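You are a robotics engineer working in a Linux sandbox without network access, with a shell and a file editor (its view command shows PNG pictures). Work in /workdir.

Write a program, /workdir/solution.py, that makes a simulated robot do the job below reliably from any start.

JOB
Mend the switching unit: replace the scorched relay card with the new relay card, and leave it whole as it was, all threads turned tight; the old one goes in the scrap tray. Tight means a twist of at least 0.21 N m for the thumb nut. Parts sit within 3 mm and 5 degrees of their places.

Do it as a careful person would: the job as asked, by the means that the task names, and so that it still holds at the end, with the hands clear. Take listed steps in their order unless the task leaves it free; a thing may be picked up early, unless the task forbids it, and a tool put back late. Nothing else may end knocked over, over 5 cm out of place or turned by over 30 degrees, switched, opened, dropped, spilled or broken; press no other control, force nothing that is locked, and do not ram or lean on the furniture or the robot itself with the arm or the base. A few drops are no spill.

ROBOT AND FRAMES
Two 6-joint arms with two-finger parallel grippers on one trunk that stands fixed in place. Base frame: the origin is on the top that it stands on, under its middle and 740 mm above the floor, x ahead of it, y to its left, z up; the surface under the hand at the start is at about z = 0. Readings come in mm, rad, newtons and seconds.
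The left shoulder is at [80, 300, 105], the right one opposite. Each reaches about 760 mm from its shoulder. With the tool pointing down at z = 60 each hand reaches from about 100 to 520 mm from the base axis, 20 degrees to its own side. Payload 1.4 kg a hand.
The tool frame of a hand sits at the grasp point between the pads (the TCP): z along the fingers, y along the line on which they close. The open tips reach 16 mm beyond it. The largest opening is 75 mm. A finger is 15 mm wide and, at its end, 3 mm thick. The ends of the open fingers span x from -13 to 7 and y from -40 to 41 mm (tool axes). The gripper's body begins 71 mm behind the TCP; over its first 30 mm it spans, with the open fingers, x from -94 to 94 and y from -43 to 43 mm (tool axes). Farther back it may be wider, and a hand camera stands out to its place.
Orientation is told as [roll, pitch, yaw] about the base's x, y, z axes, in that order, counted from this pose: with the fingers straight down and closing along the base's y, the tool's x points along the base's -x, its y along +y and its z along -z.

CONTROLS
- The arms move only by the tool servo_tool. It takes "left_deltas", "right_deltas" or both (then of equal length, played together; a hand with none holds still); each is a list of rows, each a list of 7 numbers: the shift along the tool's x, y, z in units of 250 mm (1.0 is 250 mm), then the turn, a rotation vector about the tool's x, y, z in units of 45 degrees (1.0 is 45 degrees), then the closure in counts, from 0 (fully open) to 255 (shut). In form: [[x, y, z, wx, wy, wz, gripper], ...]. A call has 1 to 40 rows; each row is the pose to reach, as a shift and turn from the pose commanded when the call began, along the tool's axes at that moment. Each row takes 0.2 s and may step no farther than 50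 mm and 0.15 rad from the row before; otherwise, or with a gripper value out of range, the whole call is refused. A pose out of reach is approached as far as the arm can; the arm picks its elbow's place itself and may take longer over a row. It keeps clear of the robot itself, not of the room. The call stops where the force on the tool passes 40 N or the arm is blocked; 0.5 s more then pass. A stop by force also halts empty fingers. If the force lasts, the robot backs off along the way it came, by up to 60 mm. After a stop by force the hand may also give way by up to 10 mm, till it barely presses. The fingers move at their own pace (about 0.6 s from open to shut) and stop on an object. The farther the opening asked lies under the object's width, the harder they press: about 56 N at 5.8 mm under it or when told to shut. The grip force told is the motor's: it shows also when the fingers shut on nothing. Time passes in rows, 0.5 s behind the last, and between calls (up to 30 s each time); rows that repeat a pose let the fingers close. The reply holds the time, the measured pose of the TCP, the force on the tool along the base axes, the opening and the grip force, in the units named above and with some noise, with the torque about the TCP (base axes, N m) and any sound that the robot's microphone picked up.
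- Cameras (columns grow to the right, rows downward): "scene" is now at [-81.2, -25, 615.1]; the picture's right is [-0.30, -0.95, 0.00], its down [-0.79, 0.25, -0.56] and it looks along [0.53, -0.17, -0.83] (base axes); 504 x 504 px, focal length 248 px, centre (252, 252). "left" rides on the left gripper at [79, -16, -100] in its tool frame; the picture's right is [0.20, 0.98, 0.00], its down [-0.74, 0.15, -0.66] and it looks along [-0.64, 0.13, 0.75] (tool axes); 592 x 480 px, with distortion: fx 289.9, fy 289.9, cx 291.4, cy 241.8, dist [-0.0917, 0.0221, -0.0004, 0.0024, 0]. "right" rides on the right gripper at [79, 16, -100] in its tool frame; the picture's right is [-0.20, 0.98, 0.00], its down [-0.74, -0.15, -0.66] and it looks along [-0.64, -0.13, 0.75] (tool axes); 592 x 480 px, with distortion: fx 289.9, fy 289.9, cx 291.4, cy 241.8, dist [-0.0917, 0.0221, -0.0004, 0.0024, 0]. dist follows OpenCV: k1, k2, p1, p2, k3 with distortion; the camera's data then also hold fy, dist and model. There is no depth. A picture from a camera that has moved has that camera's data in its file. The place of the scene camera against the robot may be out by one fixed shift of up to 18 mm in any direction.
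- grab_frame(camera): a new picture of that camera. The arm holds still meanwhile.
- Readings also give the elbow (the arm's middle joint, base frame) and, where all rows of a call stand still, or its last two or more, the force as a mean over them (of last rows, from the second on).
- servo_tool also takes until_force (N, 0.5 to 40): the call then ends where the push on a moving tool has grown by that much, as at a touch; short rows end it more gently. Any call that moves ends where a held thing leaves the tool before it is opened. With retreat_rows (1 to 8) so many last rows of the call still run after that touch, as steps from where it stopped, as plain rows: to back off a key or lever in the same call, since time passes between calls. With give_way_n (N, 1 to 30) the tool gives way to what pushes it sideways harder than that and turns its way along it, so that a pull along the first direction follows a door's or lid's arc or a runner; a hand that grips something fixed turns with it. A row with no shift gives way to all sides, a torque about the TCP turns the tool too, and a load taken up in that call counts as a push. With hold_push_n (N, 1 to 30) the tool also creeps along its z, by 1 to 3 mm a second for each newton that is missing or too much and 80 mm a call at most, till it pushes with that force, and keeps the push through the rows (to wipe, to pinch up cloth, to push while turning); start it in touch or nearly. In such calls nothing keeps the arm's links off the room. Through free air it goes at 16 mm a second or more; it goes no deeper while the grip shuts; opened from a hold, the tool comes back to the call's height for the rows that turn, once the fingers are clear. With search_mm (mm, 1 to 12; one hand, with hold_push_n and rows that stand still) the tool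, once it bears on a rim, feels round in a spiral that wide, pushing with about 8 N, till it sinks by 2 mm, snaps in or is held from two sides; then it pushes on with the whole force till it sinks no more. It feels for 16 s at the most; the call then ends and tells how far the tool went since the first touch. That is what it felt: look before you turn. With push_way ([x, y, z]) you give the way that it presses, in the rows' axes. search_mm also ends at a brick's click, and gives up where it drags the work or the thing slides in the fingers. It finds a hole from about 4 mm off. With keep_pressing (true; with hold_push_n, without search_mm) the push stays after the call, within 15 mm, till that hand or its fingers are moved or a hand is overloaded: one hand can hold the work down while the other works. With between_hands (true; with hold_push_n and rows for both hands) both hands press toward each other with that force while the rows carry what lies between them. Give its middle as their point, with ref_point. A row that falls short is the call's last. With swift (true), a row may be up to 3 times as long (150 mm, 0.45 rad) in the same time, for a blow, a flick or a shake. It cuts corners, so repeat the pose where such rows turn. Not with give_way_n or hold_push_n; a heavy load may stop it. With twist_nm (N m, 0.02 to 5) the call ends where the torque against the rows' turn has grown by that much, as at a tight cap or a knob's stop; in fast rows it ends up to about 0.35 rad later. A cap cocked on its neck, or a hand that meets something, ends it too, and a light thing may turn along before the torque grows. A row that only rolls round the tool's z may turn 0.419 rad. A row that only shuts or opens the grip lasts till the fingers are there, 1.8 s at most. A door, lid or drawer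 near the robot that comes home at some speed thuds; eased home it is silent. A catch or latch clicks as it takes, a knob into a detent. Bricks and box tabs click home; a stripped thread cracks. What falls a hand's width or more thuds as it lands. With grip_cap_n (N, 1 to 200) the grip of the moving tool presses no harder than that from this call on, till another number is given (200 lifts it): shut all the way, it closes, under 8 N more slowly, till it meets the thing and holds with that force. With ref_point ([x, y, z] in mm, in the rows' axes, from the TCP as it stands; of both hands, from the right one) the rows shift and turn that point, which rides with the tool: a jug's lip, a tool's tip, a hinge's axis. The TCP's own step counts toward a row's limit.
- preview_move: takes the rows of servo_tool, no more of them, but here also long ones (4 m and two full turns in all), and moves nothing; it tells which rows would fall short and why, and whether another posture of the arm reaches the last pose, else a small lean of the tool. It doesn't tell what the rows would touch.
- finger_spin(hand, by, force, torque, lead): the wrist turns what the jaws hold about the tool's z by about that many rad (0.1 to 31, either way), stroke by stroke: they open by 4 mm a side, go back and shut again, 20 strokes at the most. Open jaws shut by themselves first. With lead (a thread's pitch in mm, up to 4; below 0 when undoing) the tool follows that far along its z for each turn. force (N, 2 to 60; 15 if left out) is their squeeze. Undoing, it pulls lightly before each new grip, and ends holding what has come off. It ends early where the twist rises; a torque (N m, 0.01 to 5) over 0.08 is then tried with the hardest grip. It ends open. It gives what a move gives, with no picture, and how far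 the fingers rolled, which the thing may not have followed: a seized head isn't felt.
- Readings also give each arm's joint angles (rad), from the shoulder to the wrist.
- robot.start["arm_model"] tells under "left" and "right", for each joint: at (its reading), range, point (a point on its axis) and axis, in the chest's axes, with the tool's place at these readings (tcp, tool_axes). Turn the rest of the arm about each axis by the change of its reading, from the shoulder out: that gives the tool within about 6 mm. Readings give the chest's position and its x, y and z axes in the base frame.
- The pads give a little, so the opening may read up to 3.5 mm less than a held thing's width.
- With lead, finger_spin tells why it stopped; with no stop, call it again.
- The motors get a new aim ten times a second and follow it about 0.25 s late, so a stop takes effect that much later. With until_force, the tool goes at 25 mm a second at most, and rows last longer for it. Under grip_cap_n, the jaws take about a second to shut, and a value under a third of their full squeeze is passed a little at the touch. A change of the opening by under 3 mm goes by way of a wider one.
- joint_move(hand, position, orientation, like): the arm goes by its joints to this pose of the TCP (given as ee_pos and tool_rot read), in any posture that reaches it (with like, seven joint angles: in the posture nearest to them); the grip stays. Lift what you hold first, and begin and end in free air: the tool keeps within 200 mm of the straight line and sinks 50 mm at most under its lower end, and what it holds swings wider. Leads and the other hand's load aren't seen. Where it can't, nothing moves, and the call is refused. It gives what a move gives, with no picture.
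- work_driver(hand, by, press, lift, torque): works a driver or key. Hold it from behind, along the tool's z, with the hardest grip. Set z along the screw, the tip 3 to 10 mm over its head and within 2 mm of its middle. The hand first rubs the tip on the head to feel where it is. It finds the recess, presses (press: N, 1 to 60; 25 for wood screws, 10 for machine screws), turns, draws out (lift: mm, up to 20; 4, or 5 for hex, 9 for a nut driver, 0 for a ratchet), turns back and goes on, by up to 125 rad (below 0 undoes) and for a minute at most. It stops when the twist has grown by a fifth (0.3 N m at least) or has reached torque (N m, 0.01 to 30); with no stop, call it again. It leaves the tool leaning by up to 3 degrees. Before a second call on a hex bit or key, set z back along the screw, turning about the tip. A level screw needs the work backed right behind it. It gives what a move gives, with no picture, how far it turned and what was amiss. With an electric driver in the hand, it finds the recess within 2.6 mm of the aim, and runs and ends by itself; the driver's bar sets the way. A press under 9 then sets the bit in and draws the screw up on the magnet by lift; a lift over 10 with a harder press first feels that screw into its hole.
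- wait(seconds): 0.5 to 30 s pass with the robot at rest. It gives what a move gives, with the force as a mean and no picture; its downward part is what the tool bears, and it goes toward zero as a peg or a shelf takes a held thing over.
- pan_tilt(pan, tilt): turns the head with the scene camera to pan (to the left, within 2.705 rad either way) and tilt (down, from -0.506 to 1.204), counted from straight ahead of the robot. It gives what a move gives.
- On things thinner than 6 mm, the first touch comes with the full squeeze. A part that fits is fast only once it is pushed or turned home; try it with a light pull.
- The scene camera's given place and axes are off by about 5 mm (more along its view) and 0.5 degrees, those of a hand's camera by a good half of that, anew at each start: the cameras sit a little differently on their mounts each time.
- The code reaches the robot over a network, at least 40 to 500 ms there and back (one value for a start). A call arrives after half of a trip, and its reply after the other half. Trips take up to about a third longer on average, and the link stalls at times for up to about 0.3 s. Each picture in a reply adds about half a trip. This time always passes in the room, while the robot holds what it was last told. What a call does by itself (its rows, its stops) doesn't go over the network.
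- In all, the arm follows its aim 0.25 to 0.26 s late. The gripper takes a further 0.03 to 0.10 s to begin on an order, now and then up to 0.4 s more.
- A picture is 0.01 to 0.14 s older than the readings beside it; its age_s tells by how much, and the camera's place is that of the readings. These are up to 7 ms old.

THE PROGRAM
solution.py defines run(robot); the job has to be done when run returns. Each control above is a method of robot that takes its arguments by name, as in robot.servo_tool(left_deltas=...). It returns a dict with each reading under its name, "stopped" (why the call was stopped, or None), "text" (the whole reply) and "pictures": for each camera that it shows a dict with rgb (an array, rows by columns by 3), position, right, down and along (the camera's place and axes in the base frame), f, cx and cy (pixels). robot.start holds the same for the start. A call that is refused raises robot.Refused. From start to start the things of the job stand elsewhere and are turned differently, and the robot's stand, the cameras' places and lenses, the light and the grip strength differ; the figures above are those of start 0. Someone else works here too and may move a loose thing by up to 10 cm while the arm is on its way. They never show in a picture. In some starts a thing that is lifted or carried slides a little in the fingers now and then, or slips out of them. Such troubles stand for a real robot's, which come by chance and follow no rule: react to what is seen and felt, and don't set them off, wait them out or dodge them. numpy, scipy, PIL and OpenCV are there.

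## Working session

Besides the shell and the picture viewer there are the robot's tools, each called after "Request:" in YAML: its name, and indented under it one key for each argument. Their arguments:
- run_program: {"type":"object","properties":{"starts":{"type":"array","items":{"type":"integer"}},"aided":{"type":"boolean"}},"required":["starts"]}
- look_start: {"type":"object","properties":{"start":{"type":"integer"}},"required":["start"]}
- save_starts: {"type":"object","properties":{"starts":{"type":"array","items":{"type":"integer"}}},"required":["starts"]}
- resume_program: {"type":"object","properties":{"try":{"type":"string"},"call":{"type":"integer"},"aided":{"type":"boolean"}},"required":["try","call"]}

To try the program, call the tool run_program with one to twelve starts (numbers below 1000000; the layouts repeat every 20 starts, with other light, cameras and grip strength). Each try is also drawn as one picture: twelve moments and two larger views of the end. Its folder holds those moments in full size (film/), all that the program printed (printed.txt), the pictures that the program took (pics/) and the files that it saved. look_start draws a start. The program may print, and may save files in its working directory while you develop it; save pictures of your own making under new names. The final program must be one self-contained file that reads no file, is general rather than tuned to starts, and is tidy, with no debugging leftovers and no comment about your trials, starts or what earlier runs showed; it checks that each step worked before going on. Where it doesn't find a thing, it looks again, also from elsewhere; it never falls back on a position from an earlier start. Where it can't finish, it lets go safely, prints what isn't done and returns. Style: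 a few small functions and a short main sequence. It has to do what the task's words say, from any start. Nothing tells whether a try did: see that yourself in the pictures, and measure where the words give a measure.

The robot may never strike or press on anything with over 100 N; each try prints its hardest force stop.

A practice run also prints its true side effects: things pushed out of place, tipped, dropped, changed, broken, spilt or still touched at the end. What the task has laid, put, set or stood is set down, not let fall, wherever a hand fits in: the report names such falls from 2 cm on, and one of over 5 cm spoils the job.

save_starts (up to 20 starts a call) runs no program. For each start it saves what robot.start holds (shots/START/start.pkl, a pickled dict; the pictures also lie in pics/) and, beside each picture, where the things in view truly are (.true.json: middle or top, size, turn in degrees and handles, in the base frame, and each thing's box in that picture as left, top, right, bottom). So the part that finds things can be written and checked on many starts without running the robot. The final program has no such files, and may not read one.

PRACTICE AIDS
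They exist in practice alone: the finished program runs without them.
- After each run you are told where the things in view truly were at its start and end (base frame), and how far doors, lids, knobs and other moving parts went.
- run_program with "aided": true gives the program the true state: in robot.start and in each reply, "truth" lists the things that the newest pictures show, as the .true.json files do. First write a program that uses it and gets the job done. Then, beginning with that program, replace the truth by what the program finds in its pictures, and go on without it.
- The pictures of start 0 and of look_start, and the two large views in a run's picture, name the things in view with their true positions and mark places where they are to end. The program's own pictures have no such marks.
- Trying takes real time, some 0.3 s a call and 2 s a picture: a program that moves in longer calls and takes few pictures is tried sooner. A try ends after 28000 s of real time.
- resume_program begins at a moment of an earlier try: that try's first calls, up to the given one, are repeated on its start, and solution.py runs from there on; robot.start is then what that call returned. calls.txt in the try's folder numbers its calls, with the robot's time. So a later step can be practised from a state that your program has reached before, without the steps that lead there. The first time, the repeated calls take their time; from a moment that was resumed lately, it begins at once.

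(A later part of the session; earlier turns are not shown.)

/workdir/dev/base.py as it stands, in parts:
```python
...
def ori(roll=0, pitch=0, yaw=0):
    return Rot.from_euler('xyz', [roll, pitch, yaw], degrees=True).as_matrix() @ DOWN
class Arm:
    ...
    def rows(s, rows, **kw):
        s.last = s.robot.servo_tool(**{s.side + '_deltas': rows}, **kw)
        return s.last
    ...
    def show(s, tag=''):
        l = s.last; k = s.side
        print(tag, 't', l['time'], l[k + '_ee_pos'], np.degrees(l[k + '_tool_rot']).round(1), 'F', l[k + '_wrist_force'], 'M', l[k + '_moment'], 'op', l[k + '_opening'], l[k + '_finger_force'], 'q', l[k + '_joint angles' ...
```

Request:
run_program:
  starts: [3]
  aided: true

```text
start 3: the program ran to its end; ended at 30 s after 29 calls; force stops 0; side effects: none; picture: runs/002_start3/film.png
truly, at the start (base frame, mm): relay card middle [271.0, 212.0, 13.0], turned 8.0 degrees; clear guard middle [338.0, 58.0, 68.0], turned -90.0 degrees; link plug middle [338.0, 110.0, 50.0], turned -90.0 degrees; thumb nut middle [338.0, 156.0, 79.0], turned -90.0 degrees; link plug middle [338.0, 6.0, 50.0], turned -90.0 degrees; thumb nut middle [338.0, -40.0, 79.0], turned -90.0 degrees; scorched relay card middle [338.0, 58.0, 41.0], turned -90.0 degrees; scrap tray top [247.0, -194.0, 4.0], turned -95.0 degrees; scrap tray middle [247.0, -194.0, 15.0], turned -95.0 degrees; leaflet middle [568.0, 3.0, 133.0], turned -75.0 degrees
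truly, at the end (base frame, mm): relay card middle [271.0, 212.0, 13.0], turned 8.0 degrees; clear guard middle [338.0, 58.0, 68.0], turned -90.0 degrees; link plug middle [338.0, 110.0, 50.0], turned -90.0 degrees; thumb nut middle [338.0, 156.0, 79.0], turned -90.0 degrees; link plug middle [338.0, 6.0, 50.0], turned -90.0 degrees; thumb nut middle [338.0, -40.0, 79.0], turned -90.0 degrees; scorched relay card middle [338.0, 58.0, 41.0], turned -90.0 degrees; scrap tray top [247.0, -194.0, 4.0], turned -95.0 degrees; scrap tray middle [247.0, -194.0, 15.0], turned -95.0 degrees; leaflet middle [568.0, 3.0, 133.0], turned -75.0 degrees
.0]}, {'name': 'thumb nut', 'centre': [338.0, -40.0, 79.0], 'size': [30.0, 30.0, 15.0], 'yaw': -90.0, 'tilt': 0, 'foot_top_z': [71.0, 86.0]}, {'name': 'scorched relay card', 'centre': [338.0, 58.0, 41.0], 'size': [100.0, 54.0, 23.0], 'yaw': -90.0, 'tilt': 0, 'foot_top_z': [30.0, 53.0]}, {'name': 'scrap tray', 'top': [247.0, -194.0, 4.0], 'size': [160.0, 110.0], 'yaw': -95.0}, {'name': 'scrap tray', 'centre': [247.0, -194.0, 15.0], 'size': [170.0, 120.0, 30.0], 'yaw': -95.0, 'tilt': 0, 'foot_top_z': [0.0, 30.0]}, {'name': 'leaflet', 'centre': [568.0, 3.0, 133.0], 'size': [420.0, 193.0, 265.0], 'yaw': -75.0, 'tilt': 0, 'foot_top_z': [0.0, 265.0]}], 'pictures': {}}
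leaf t 23.5 [413.2, 100.4, 159.0] [ 0.2 -9.3 -9.5] F [-4.8, 3.1, -4.4] M [-0.06, -0.09, -0.07] op 75.0 0.1 q [0.503, 0.613, 0.0, 0.866, 1.511, 1.627, 0.332] None
leaf2 t 24.8 [416.2, 95.0, 104.3] [ 0.7 -8.  -9.9] F [4.5, -2.0, 2.6] M [0.03, 0.11, -0.01] op 75.0 0.0 q [0.511, 0.607, 0.0, 1.098, 1.309, 1.63, 0.335] None
time: 28.4
left_ee_pos: [332.0, 280.0, 170.9]
left_tool_rot: [0.0, -0.021, 0.002]
left_wrist_force: [2.6, -0.8, 1.1]
left_mean force: [1.74, -0.17, 0.76]
left_moment: [0.07, -0.05, 0.04]
left_opening: 75.0
left_finger_force: 0.0
left_joint angles: [0.065, 0.166, 0.0, 1.459, 1.496, 1.573, 0.066]
left_elbow: [123.7, 295.9, 363.7]
right_ee_pos: [396.2, -296.8, 122.3]
right_tool_rot: [0.006, 0.04, -0.002]
right_wrist_force: [1.0, 1.1, -0.3]
right_mean force: [-0.12, -0.07, -0.06]
right_moment: [0.03, -0.02, 0.01]
right_opening: 74.8
right_finger_force: 0.1
right_joint angles: [0.005, 0.464, 0.0, 1.271, 1.447, 1.566, 0.009]
right_elbow: [198.3, -299.9, 341.2]
chest position: [-0.0, -0.0, 105.0]
chest axes: [[1.0, 0.0, 0.0], [0.0, 1.0, 0.0], [0.0, 0.0, 1.0]]
head pan, tilt: [0.021, 1.016]
time: 29.6
left_ee_pos: [331.9, 280.0, 170.9]
left_tool_rot: [0.0, -0.021, 0.002]
left_wrist_force: [2.5, -0.4, 1.8]
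left_moment: [0.05, -0.02, 0.02]
left_opening: 75.0
left_finger_force: 0.1
left_joint angles: [0.065, 0.166, 0.0, 1.459, 1.496, 1.573, 0.066]
left_elbow: [123.7, 295.9, 363.7]
right_ee_pos: [396.2, -296.8, 122.3]
right_tool_rot: [0.006, 0.04, -0.002]
right_wrist_force: [0.4, -0.5, 0.9]
right_moment: [-0.01, 0.04, 0.01]
right_opening: 74.8
right_finger_force: 0.0
right_joint angles: [0.005, 0.464, 0.0, 1.271, 1.447, 1.566, 0.009]
right_elbow: [198.3, -299.9, 341.2]
chest position: [-0.0, -0.0, 105.0]
chest axes: [[1.0, 0.0, 0.0], [0.0, 1.0, 0.0], [0.0, 0.0, 1.0]]
head pan, tilt: [0.0, 1.002]
```

```bash
cd /workdir; ls runs runs/002_start3 runs/002_start3/pics; cut -c1-330 runs/002_start3/printed.txt | head -62 | grep -v '^right\|^chest'; head -5 runs/002_start3/calls.txt | cut -c1-200
cat > dev/mont.py <<'EOF'
import sys, glob
from PIL import Image, ImageDraw
def mont(files, out, cols=3, scale=1.0, crop=None, rot=False):
    ims=[]
    for f in files:
        a=Image.open(f).convert('RGB')
        if crop: a=a.crop(crop)
        if rot: a=a.rotate(180)
        a=a.resize((int(a.width*scale),int(a.height*scale)),Image.LANCZOS)
        ImageDraw.Draw(a).text((3,3),'/'.join(f.split('/')[-3:]),fill=(255,255,0))
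        ims.append(a)
    w=max(a.width for a in ims);h=max(a.height for a in ims)
    im=Image.new('RGB',(w*min(cols,len(ims)),h*((len(ims)+cols-1)//cols)))
    for i,a in enumerate(ims): im.paste(a,(i%cols*w,i//cols*h))
    im.save(out)
if __name__=='__main__':
    crop=None
    a=sys.argv[1:]
    if a[0].startswith('crop='): crop=tuple(map(int,a[0][5:].split(','))); a=a[1:]
    mont(a[3:],a[0],int(a[1]),float(a[2]),crop)
EOF
python3 dev/mont.py pics/a.png 4 0.8 runs/002_start3/pics/*left.png
```

```text
runs:
002_start3

runs/002_start3:
calls.txt
film
film.png
log.pkl
pics
printed.txt
solution.py

runs/002_start3/pics:
000_left.json
000_left.png
000_right.json
000_right.png
000_scene.json
000_scene.png
002_left.json
002_left.png
004_left.json
004_left.png
006_left.json
006_left.png
010_left.json
010_left.png
012_left.json
012_left.png
014_left.json
014_left.png
017_left.json
017_left.png
019_left.json
019_left.png
021_left.json
021_left.png
024_left.json
024_left.png
027_left.json
027_left.png
029_left.json
029_left.png
time: 1.2
left_ee_pos: [332.2, 280.0, 168.7]
left_tool_rot: [-0.002, 0.003, -0.002]
left_wrist_force: [6.3, 1.2, 2.4]
left_moment: [0.0, 0.04, -0.03]
left_opening: 75.0
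left_finger_force: 0.0
left_joint angles: [0.063, 0.188, 0.0, 1.445, 1.511, 1.569, 0.061]
left_elbow: [129.0, 294.7, 364.5]
left joints allow a turn about the tool's z of: [2.269, -2.094]
head pan, tilt: [0.021, 1.016]
dict_keys(['stopped', 'text', 'time', 'left_ee_pos', 'left_tool_rot', 'left_wrist_force', 'left_moment', 'left_opening', 'left_finger_force', 'left_joint angles', 'left_elbow', 'right_ee_pos', 'right_tool_rot', 'right_wrist_force', 'right_moment', 'right_opening', 'right_finger_force', 'right_joint angles', 'right_elbow', "left 
a t 1.2 [332.2, 280.0, 168.7] [-0.1  0.2 -0.1] F [6.3, 1.2, 2.4] M [0.0, 0.04, -0.03] op 75.0 0.0 q [0.063, 0.188, 0.0, 1.445, 1.511, 1.569, 0.061] None
taken
dict_keys(['stopped', 'text', 'taken', 'truth', 'pictures'])
card t 2.9 [287.4, 214.3, 100.8] [ 0.   0.2 -0.1] F [3.0, -0.1, 1.7] M [0.01, 0.12, -0.04] op 75.0 0.0 q [0.305, 0.056, 0.0, 1.866, 1.223, 1.571, 0.305] None
card2 t 4.2 [295.9, 213.3, 75.1] [-0.7 -0.3 -0.4] F [0.0, 0.2, 10.7] M [-0.32, -0.19, -0.02] op 74.9 0.1 q [0.295, 0.093, 0.0, 1.929, 1.114, 1.56, 0.288] None
unit t 7.5 [335.4, 72.0, 148.2] [-0.4 -0.2  0.2] F [-5.9, 3.2, -2.6] M [0.02, 0.0, 0.03] op 75.0 0.1 q [0.62, 0.487, 0.0, 1.124, 1.525, 1.567, 0.621] None
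unit2 t 8.8 [336.7, 57.7, 110.5] [0.  0.1 0. ] F [-4.0, 2.8, -0.8] M [0.04, 0.13, -0.04] op 75.0 0.1 q [0.646, 0.518, 0.0, 1.227, 1.398, 1.569, 0.646] None
nut t 10.4 [337.6, 156.0, 117.7] [0.5 0.7 0.1] F [4.8, -3.1, 2.3] M [0.03, 0.06, 0.02] op 75.0 0.1 q [0.422, 0.321, 0.0, 1.482, 1.353, 1.574, 0.424] None
nut90 t 13.9 [339.0, 157.6, 119.9] [  0.3   0.6 -90. ] F [1.9, -1.8, 0.6] M [0.05, 0.01, 0.04] op 75.0 0.0 q [0.593, 0.244, 0.0, 1.573, 1.326, 1.581, -0.977] None
unit90 t 15.6 [338.7, 58.4, 123.3] [  0.6  -0.9 -90.2] F [-4.7, 4.6, -2.2] M [0.0, -0.06, -0.04] op 75.0 0.0 q [0.798, 0.487, 0.0, 1.22, 1.415, 1.567, -0.777] None
unit140 t 17.8 [337.5, 108.0, 117.9] [  -0.8   -0.2 -140.1] F [4.0, -4.5, 2.0] M [0.04, 0.04, 0.05] op 75.0 0.2 q [0.735, 0.229, 0.0, 1.597, 1.33, 1.569, -1.71] None
unit45 t 21.3 [337.1, 109.4, 121.6] [  0.2  -0.6 -45.3] F [3.5, -3.7, 2.1] M [0.07, 0.06, -0.05] op 75.0 0.0 q [0.625, 0.41, 0.0, 1.34, 1.381, 1.573, -0.166] None
{'stopped': None, 'text': 'left hand would fall short: row 1 (row 1: joint 4 at its end (1 is at the shoulder); short by 214.0 mm and 0.0 rad; no clear posture reaches the last pose from here)', 'left hand would fall short': 'row 1 (row 1: joint 4 at its end (1 is at the shoulder); short by 214.0 mm and 0.0 rad; no clear posture
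leaf t 23.5 [413.2, 100.4, 159.0] [ 0.2 -9.3 -9.5] F [-4.8, 3.1, -4.4] M [-0.06, -0.09, -0.07] op 75.0 0.1 q [0.503, 0.613, 0.0, 0.866, 1.511, 1.627, 0.332] None
leaf2 t 24.8 [416.2, 95.0, 104.3] [ 0.7 -8.  -9.9] F [4.5, -2.0, 2.6] M [0.03, 0.11, -0.01] op 75.0 0.0 q [0.511, 0.607, 0.0, 1.098, 1.309, 1.63, 0.335] None
time: 28.4
left_ee_pos: [332.0, 280.0, 170.9]
left_tool_rot: [0.0, -0.021, 0.002]
left_wrist_force: [2.6, -0.8, 1.1]
left_mean force: [1.74, -0.17, 0.76]
left_moment: [0.07, -0.05, 0.04]
left_opening: 75.0
left_finger_force: 0.0
left_joint angles: [0.065, 0.166, 0.0, 1.459, 1.496, 1.573, 0.066]
left_elbow: [123.7, 295.9, 363.7]
head pan, tilt: [0.021, 1.016]
time: 29.6
left_ee_pos: [331.9, 280.0, 170.9]
left_tool_rot: [0.0, -0.021, 0.002]
1 1.2 s servo_tool
2 1.4 s grab_frame
3 2.9 s servo_tool
4 3.0 s grab_frame
5 4.2 s servo_tool
```

View /workdir/pics/a.png

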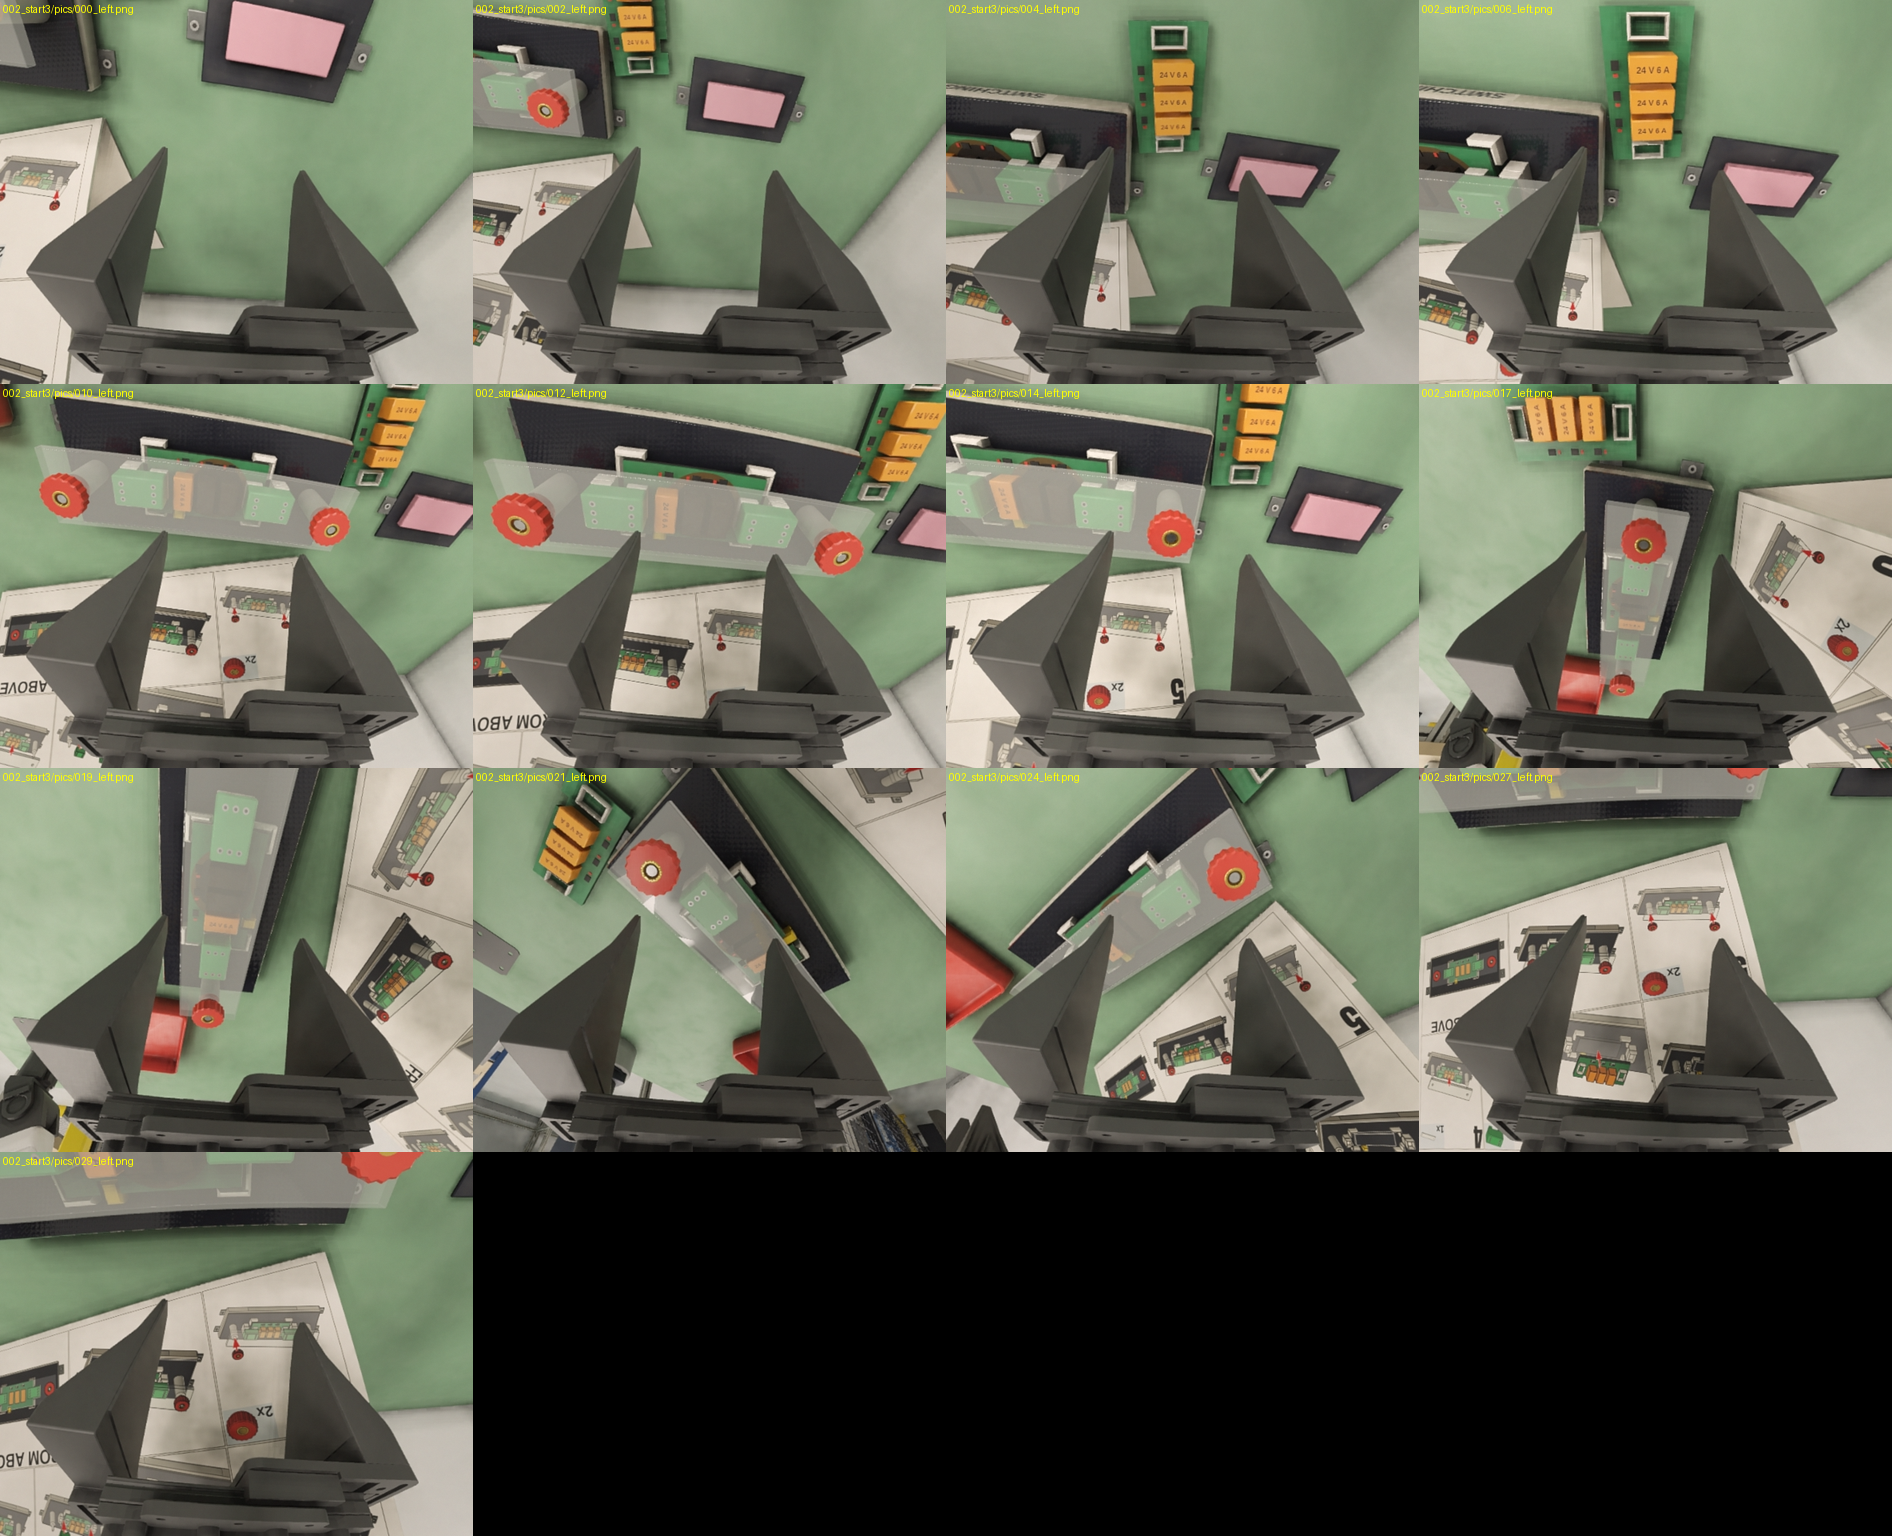

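```bash
cd /workdir; python3 -c "
from PIL import Image
d='runs/002_start3/pics/'
im=Image.new('RGB',(1800,1500))
im.paste(Image.open(d+'012_left.png').crop((0,0,592,260)).resize((1776,780),Image.LANCZOS),(0,0))
im.paste(Image.open(d+'006_left.png').crop((200,0,380,240)).resize((540,720),Image.LANCZOS),(0,780))
im.paste(Image.open(d+'021_left.png').crop((60,0,480,240)).resize((1260,720),Image.LANCZOS),(540,780))
im.save('pics/a.png')
"
```

```text
(no output)
```

View /workdir/pics/a.png

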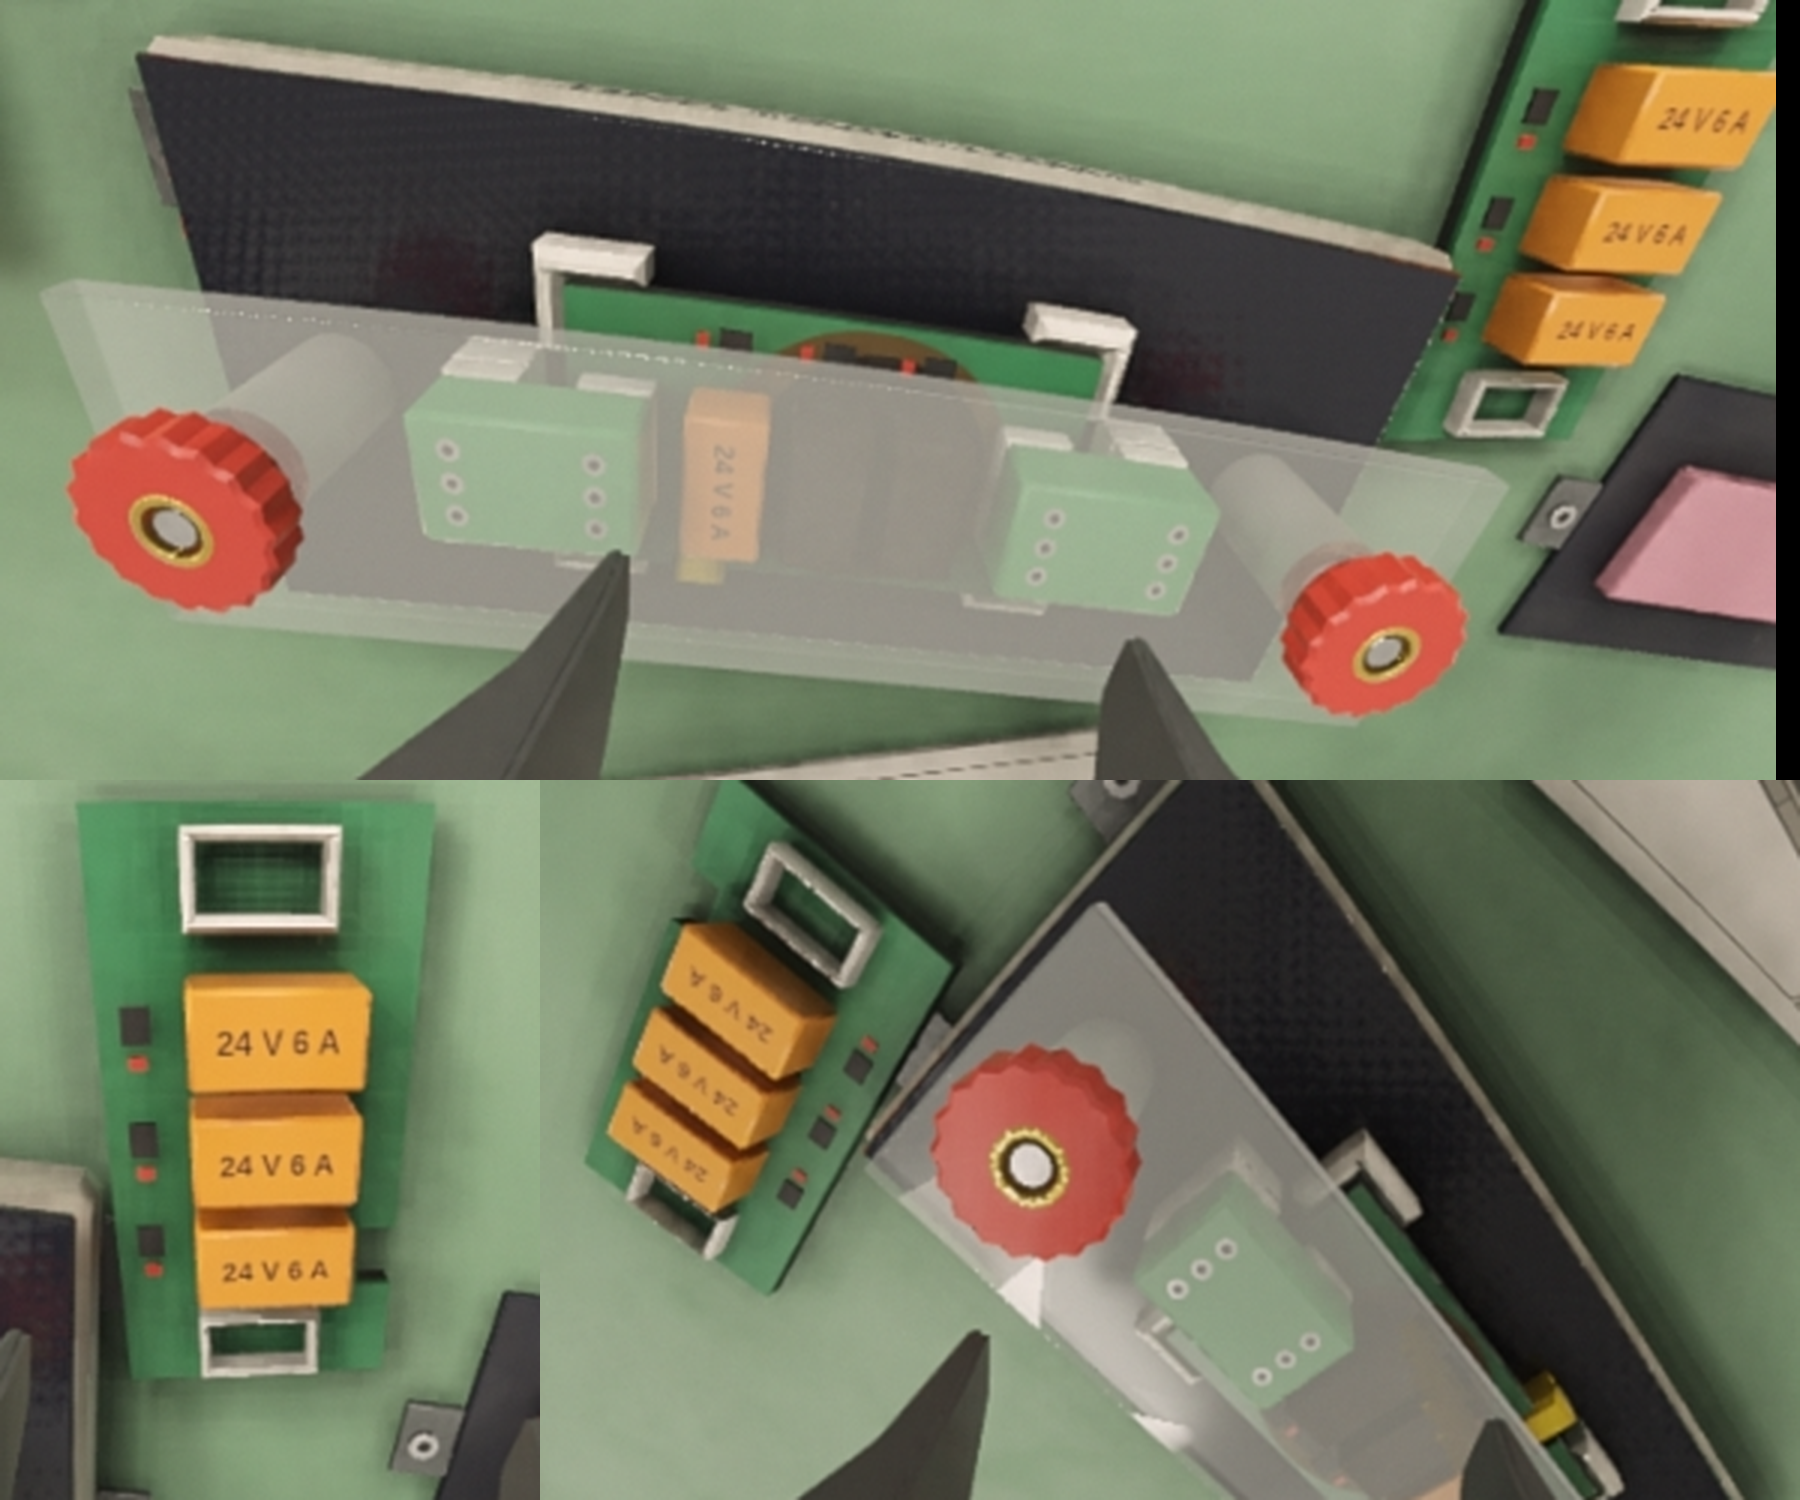

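View /workdir/runs/002_start3/film.png

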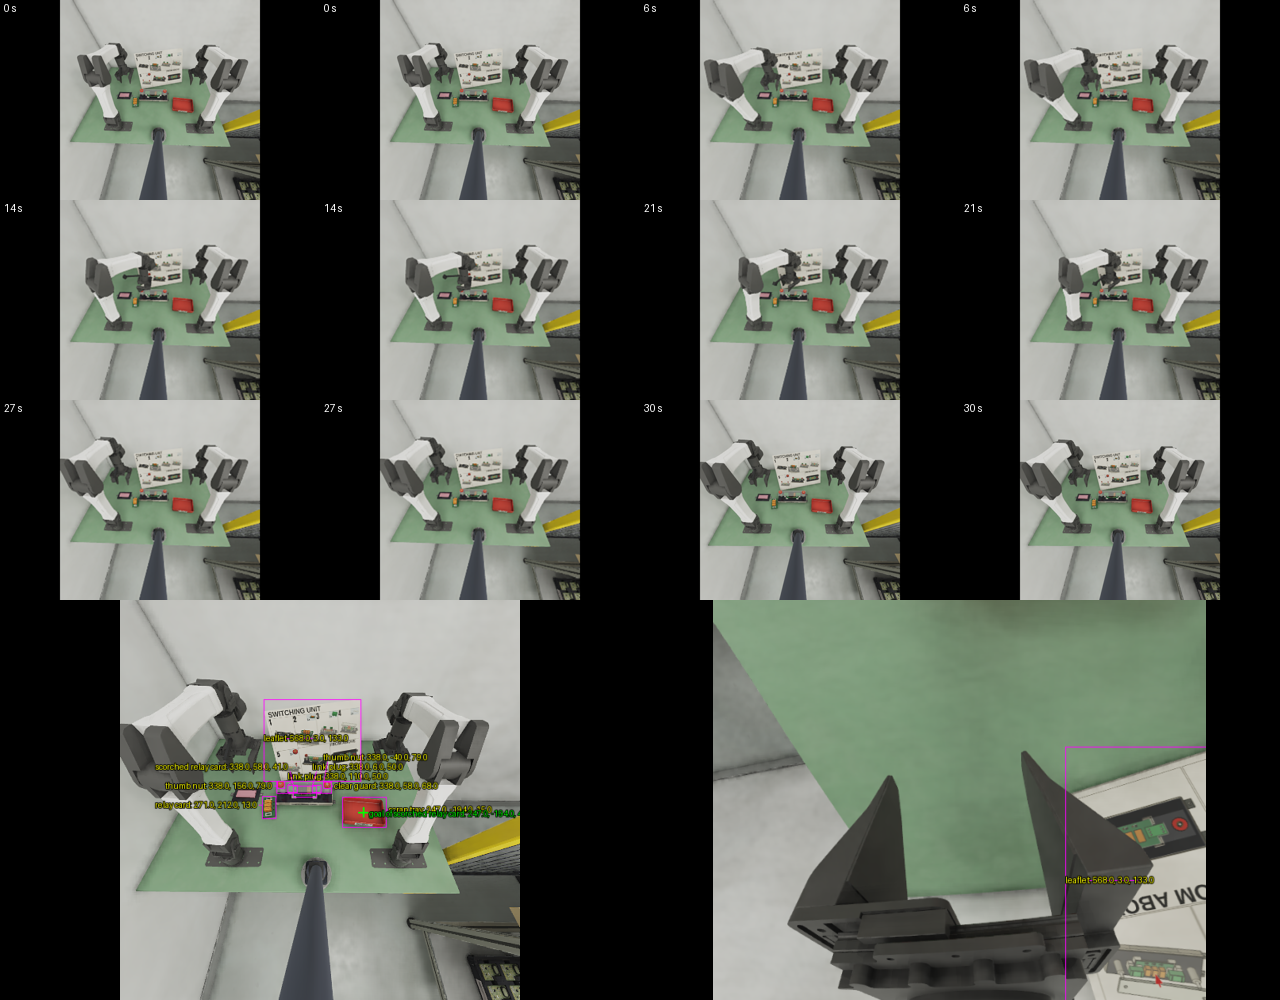

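```bash
cd /workdir; cat > dev/u.py <<'EOF'
import numpy as np, cv2, json, glob
from scipy.spatial.transform import Rotation as Rot
np.set_printoptions(precision=2, suppress=True, linewidth=200)
def load(f):
    j = json.load(open(f.replace('.png', '.json')))
    j = {k: (np.array(v) if isinstance(v, list) else v) for k, v in j.items()}
    j['rgb'] = cv2.imread(f)[:, :, ::-1].copy()
    return j
def camT(p):
    T = np.eye(4); T[:3, :3] = Rot.from_matrix(np.c_[p['right'], p['down'], p['along']]).as_matrix(); T[:3, 3] = p['position']; return T
def Kof(p): return np.array([[p['f'], 0, p['cx']], [0, p.get('fy', p['f']), p['cy']], [0, 0, 1]]), np.array(p.get('dist', np.zeros(5)), float)
def proj(p, T, X):
    X = (np.atleast_2d(X) - T[:3, 3]) @ T[:3, :3]
    K, d = Kof(p)
    return cv2.projectPoints(X.astype(float), np.zeros(3), np.zeros(3), K, d)[0][:, 0]
def onz(p, T, uv, z):
    K, d = Kof(p)
    n = cv2.undistortPoints(np.array(uv, float).reshape(-1, 1, 2), K, d)[:, 0]
    r = np.c_[n, np.ones(len(n))] @ T[:3, :3].T
    return T[:3, 3] + r * ((z - T[2, 3]) / r[:, 2])[:, None]
EOF
cat > dev/t1.py <<'EOF'
from u import *
from scipy.optimize import least_squares
d='/workdir/runs/002_start3/pics/'
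p=load(d+'012_left.png'); print(p['f'],p['cx'],p['cy'],p['dist'])
T=camT(p)
px=lambda *a: (np.array(a,float)+.5)/3-.5
print(onz(p,T,[px(171,530),px(1386,655)],86))
print(onz(p,T,[px(447,450),px(457,516),px(594,464),px(596,529),px(1054,518),px(1036,576),px(1178,535),px(1155,591)],63))
print(onz(p,T,[px(137,55),px(1458,275),px(1250,680),px(288,590)],20))
import pickle
for s in range(6):
    st=pickle.load(open(f'/workdir/shots/{s}/start.pkl','rb'))
    for k in ('left','right'):
        p=st['pictures'][k]
        R=Rot.from_euler('xyz',st[k+'_tool_rot']).as_matrix()@np.diag([-1,1,-1.])
        print(s,k,p['f'],p['cx'],p['cy'],p['dist'],R.T@(p['position']-st[k+'_ee_pos']),(R.T@p['along']*100), st[k+'_ee_pos'])
    print(st['pictures']['scene']['f'],st['pictures']['scene']['position'],st['head pan, tilt'])
EOF
cd dev; python3 t1.py; cd ..; python3 dev/mont.py pics/a.png 4 0.7 shots/{1,2,4,5,6,7}/pics/000_{left,right}.png
```

```text
289.9 291.4 241.8 [-0.09  0.02 -0.    0.    0.  ]
[[346.63 -61.02  86.  ]
 [329.36 153.09  86.  ]]
[[335.48 -21.22  63.  ]
 [348.91 -20.57  63.  ]
 [333.31   5.76  63.  ]
 [346.69   6.24  63.  ]
 [327.01  91.35  63.  ]
 [339.83  92.04  63.  ]
 [325.31 116.01  63.  ]
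 [338.08 116.71  63.  ]]
[[288.06 -91.65  20.  ]
 [274.09 170.33  20.  ]
 [382.69 176.76  20.  ]
 [405.96 -87.47  20.  ]]
0 left 289.9 291.4 241.8 [-0.09  0.02 -0.    0.    0.  ] [  78.68  -17.27 -101.17] [-64.38  13.43  75.32] [399.7, 296.0, 109.7]
0 right 289.9 291.4 241.8 [-0.09  0.02 -0.    0.    0.  ] [  79.05   16.5  -100.27] [-64.49 -13.28  75.27] [398.2, -296.7, 119.1]
248.3 [-81.2 -25.  615.1] [-0.307, 0.983]
1 left 289.9 291.4 241.8 [-0.09  0.02 -0.    0.    0.  ] [  78.06  -16.65 -100.75] [-64.34  13.29  75.39] [397.9, 296.3, 112.6]
1 right 289.9 291.4 241.8 [-0.09  0.02 -0.    0.    0.  ] [  79.14   16.1  -100.11] [-64.3  -13.46  75.4 ] [399.0, -296.2, 119.0]
210.8 [-84.8   5.3 608.1] [0.07, 1.072]
2 left 289.9 291.4 241.8 [-0.09  0.02 -0.    0.    0.  ] [  78.33  -17.43 -100.68] [-64.32  13.26  75.41] [399.0, 296.5, 109.8]
2 right 289.9 291.4 241.8 [-0.09  0.02 -0.    0.    0.  ] [ 78.36  16.17 -99.21] [-64.36 -13.39  75.35] [398.5, -296.7, 117.2]
261.5 [-87.8  -7.5 605.7] [-0.105, 1.103]
3 left 289.9 291.4 241.8 [-0.09  0.02 -0.    0.    0.  ] [  78.35  -15.75 -100.89] [-64.22  13.34  75.49] [399.1, 297.0, 115.1]
3 right 289.9 291.4 241.8 [-0.09  0.02 -0.    0.    0.  ] [  78.71   16.05 -100.34] [-64.3  -13.48  75.4 ] [396.2, -296.9, 122.2]
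201.4 [-79.9   1.6 612.4] [0.021, 1.016]
4 left 289.9 291.4 241.8 [-0.09  0.02 -0.    0.    0.  ] [  79.54  -16.9  -100.87] [-64.2   13.35  75.49] [397.1, 296.3, 119.4]
4 right 289.9 291.4 241.8 [-0.09  0.02 -0.    0.    0.  ] [  78.83   16.5  -100.53] [-64.34 -13.26  75.39] [305.6, -296.6, 126.6]
196.7 [-95.4 -14.3 600.8] [-0.218, 1.173]
5 left 289.9 291.4 241.8 [-0.09  0.02 -0.    0.    0.  ] [  77.96  -16.67 -100.99] [-64.42  13.34  75.31] [306.6, 297.6, 126.5]
5 right 289.9 291.4 241.8 [-0.09  0.02 -0.    0.    0.  ] [  79.1    16.35 -100.38] [-64.44 -13.44  75.27] [398.0, -296.6, 119.1]
229.1 [-87.3 -22.5 608.7] [-0.3, 1.063]
```

View /workdir/pics/a.png

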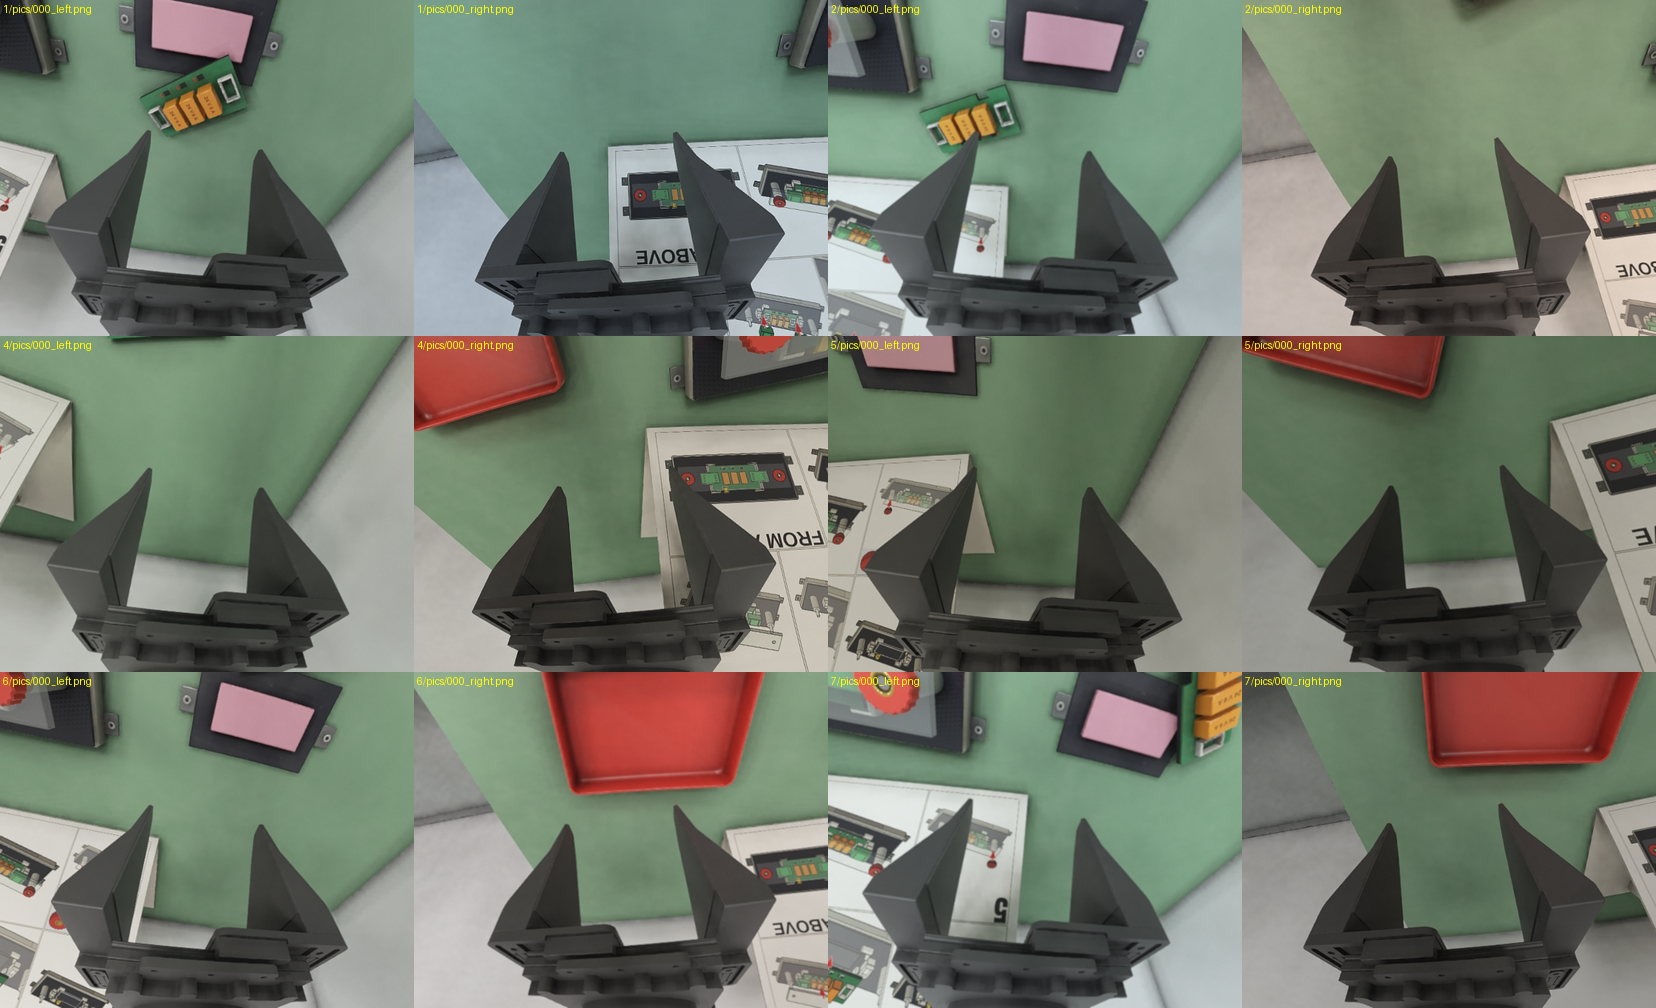

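```bash
cd /workdir; cat > dev/t2.py <<'EOF'
from u import *
from scipy.optimize import least_squares
d='/workdir/runs/002_start3/pics/'
p=load(d+'012_left.png'); q=load(d+'021_left.png')
px=lambda *a: (np.array(a,float)+.5)/3-.5
qx=lambda x,y: px(x-540,y-780)+[60,0]
names=dict(bx=53,by=124,bz=20,dx=6,dy=12,kx=32,ky=55,kz=40,kl=35)
def obs(m):
    bx,by,bz,dx,dy,kx,ky,kz,kl=m
    A=[((0,-98,86),px(171,530)),((0,98,86),px(1386,655)),((-dx,-52-dy,63),px(447,450)),((dx,-52-dy,63),px(457,516)),((-dx,-52+dy,63),px(594,464)),((dx,-52+dy,63),px(596,529)),
    ((-dx,52-dy,63),px(1054,518)),((dx,52-dy,63),px(1036,576)),((-dx,52+dy,63),px(1178,535)),((dx,52+dy,63),px(1155,591)),
    ((-bx,-by,bz),px(137,55)),((-bx,by,bz),px(1458,275)),((bx,by,bz),px(1250,680)),((bx,-by,bz),px(288,590)),((-28,-116,72),px(40,297)),((-28,116,72),px(1508,484)),((-28,-116,64),px(72,281)),((-28,116,64),px(1484,468)),
    ((-kx,-ky,kz),px(531,245)),((-kx,ky,kz),px(1137,330)),((-kx,-kl,kz),px(646,258)),((-kx,kl,kz),px(1036,316))]
    B=[((0,98,86),qx(1030,1168)),((bx,52+dy,63),None),((dx,52+dy,63),qx(1226,1249)),((-dx,52+dy,63),qx(1178,1289)),((dx,52-dy,63),qx(1310,1342)),((-dx,52-dy,63),qx(1262,1377)),((-bx,by,bz),None),((28,116,72),qx(1103,903)),((-28,116,72),qx(866,1160)),((kx,ky,kz),qx(1365,1132)),((kx,kl,kz),qx(1422,1212))]
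    return [a for a in A if a[1] is not None],[a for a in B if a[1] is not None]
def TT(p,v):
    T=camT(p); T[:3,3]+=v[:3]-[338,58,0]; T[:3,:3]=Rot.from_rotvec(v[3:],degrees=True).as_matrix()@T[:3,:3]; return T
def res(v):
    out=[]
    for pic,o,w in zip((p,q),obs(v[12:]),(v[:6],v[6:12])):
        out.append((proj(pic,TT(pic,w),np.array([a[0] for a in o],float))-np.array([a[1] for a in o])).ravel())
    return np.concatenate(out)
r=least_squares(res,np.r_[np.zeros(12),list(names.values())],loss='soft_l1')
print(r.x[:6],r.x[6:12],dict(zip(names,r.x[12:].round(2))));print(r.fun)
EOF
cd dev; python3 t2.py
```

```text
[ 8.97  4.73 -9.52  3.17  1.13 -2.78] [ 7.25 -7.53 -9.42  2.93  2.73 -1.41] {'bx': np.float64(52.77), 'by': np.float64(123.82), 'bz': np.float64(21.21), 'dx': np.float64(6.05), 'dy': np.float64(12.05), 'kx': np.float64(32.03), 'ky': np.float64(57.11), 'kz': np.float64(29.88), 'kl': np.float64(36.54)}
[ 1.16  0.26 -0.72 -0.85  0.26  0.2   0.08  0.23  0.05  0.42  0.23  0.35 -0.27  0.13 -0.27  0.27 -0.07 -0.08 -0.01 -0.04 -0.04  0.25  0.01 -0.36  0.1   0.07  0.02 -0.03 -1.45 -1.26  1.12  0.75  0.52
 -0.54  0.14 -0.35 -0.28 -0.19 -0.25  0.69 -0.11  0.16 -0.2  -0.33  0.7  -0.46  0.75  0.17  0.05 -0.56 -0.22  0.75 -0.76 -0.1  -0.51  0.17 -0.25  0.25  0.26  0.06  0.03 -0.23]
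```

```bash
cd /workdir; cat dev/base.py > solution.py; cat >> solution.py <<'EOF'
def run(robot):
    L, R = Arm(robot, 'left'), Arm(robot, 'right')
    log = []
    def snap(a, tag, cam=None):
        r = robot.grab_frame(camera=cam or a.side)
        log.append(dict(tag=tag, side=a.side, pic=r['pictures'][cam or a.side], last={k: v for k, v in a.last.items() if k != 'pictures'})); a.show(tag)
    def go(a, p, o, **k):
        a.go(p, ori(*o), **k); a.go(p, ori(*o))
    for a, s in ((L, 1), (R, -1)):
        a.last = robot.wait(seconds=0.5)
        go(a, [330, s * 300, 130], (0, 0, 0))
        go(a, [180, s * 110, 130], (0, 0, -s * 100))
        go(a, [160, s * 20, 60], (0, 0, -s * 100))
        for g in (0, 64, 128, 192, 255):
            a.rows([[0] * 6 + [g]] * 2); snap(a, f'g{g}')
        go(a, [180, s * 110, 130], (0, 0, -s * 100), grip=0)
        if s > 0:
            for p, o in [((338, 156, 130), (0, 0, 0)), ((338, 156, 130), (0, 0, 45)), ((338, 156, 130), (0, 0, 80)), ((338, 156, 130), (0, 0, -45)), ((338, 156, 130), (0, 0, -90)), ((338, 156, 130), (0, 0, -135)),
                         ((338, 58, 130), (0, 0, -135)), ((338, 58, 130), (0, 0, -90)), ((338, 58, 130), (0, 0, -45)), ((338, 58, 130), (0, 0, 0)), ((338, 58, 130), (0, 0, 45)),
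                         ((300, 58, 130), (0, -20, 0)), ((260, 100, 60), (0, -30, 0)), ((300, 0, 130), (-10, -10, -45)), ((338, -40, 130), (-10, -10, -90)), ((338, 170, 160), (-20, 0, -90))]:
                go(a, p, o); snap(a, 'u')
                if p[2] < 100: go(a, (260, 100, 140), o)
        else:
            for p, o in [((338, -40, 130), (0, 0, 0)), ((338, -40, 130), (0, 0, -45)), ((338, -40, 130), (0, 0, 45)), ((338, -40, 130), (0, 0, 90)), ((338, -40, 130), (0, 0, 135)),
                         ((338, 6, 130), (5, -5, 90)), ((338, 58, 130), (15, -15, 90)), ((300, 20, 130), (10, -15, 0))]:
                go(a, p, o); snap(a, 'u')
        go(a, [280, s * 250, 140], (0, 0, -s * 45))
    L.last = R.last
    go(L, [200, 80, 60], (0, 0, 0))
    R.last = L.last
    go(R, [200, -110, 110], (40, 0, 0))
    R.go([190, -60, 110], Rot.from_euler('x', 50, degrees=True).as_matrix() @ ori(0, 0, 90)); snap(R, 'side')
    L.last = R.last; go(L, [200, 80, 60], (0, 0, -45)); R.last = L.last; snap(R, 'side')
    L.last = R.last; go(L, [200, 100, 60], (0, 0, -90)); R.last = L.last; snap(R, 'side')
    pickle.dump(dict(log=log, start=robot.start), open('log.pkl', 'wb'))
EOF
```

```text
(no output)
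```

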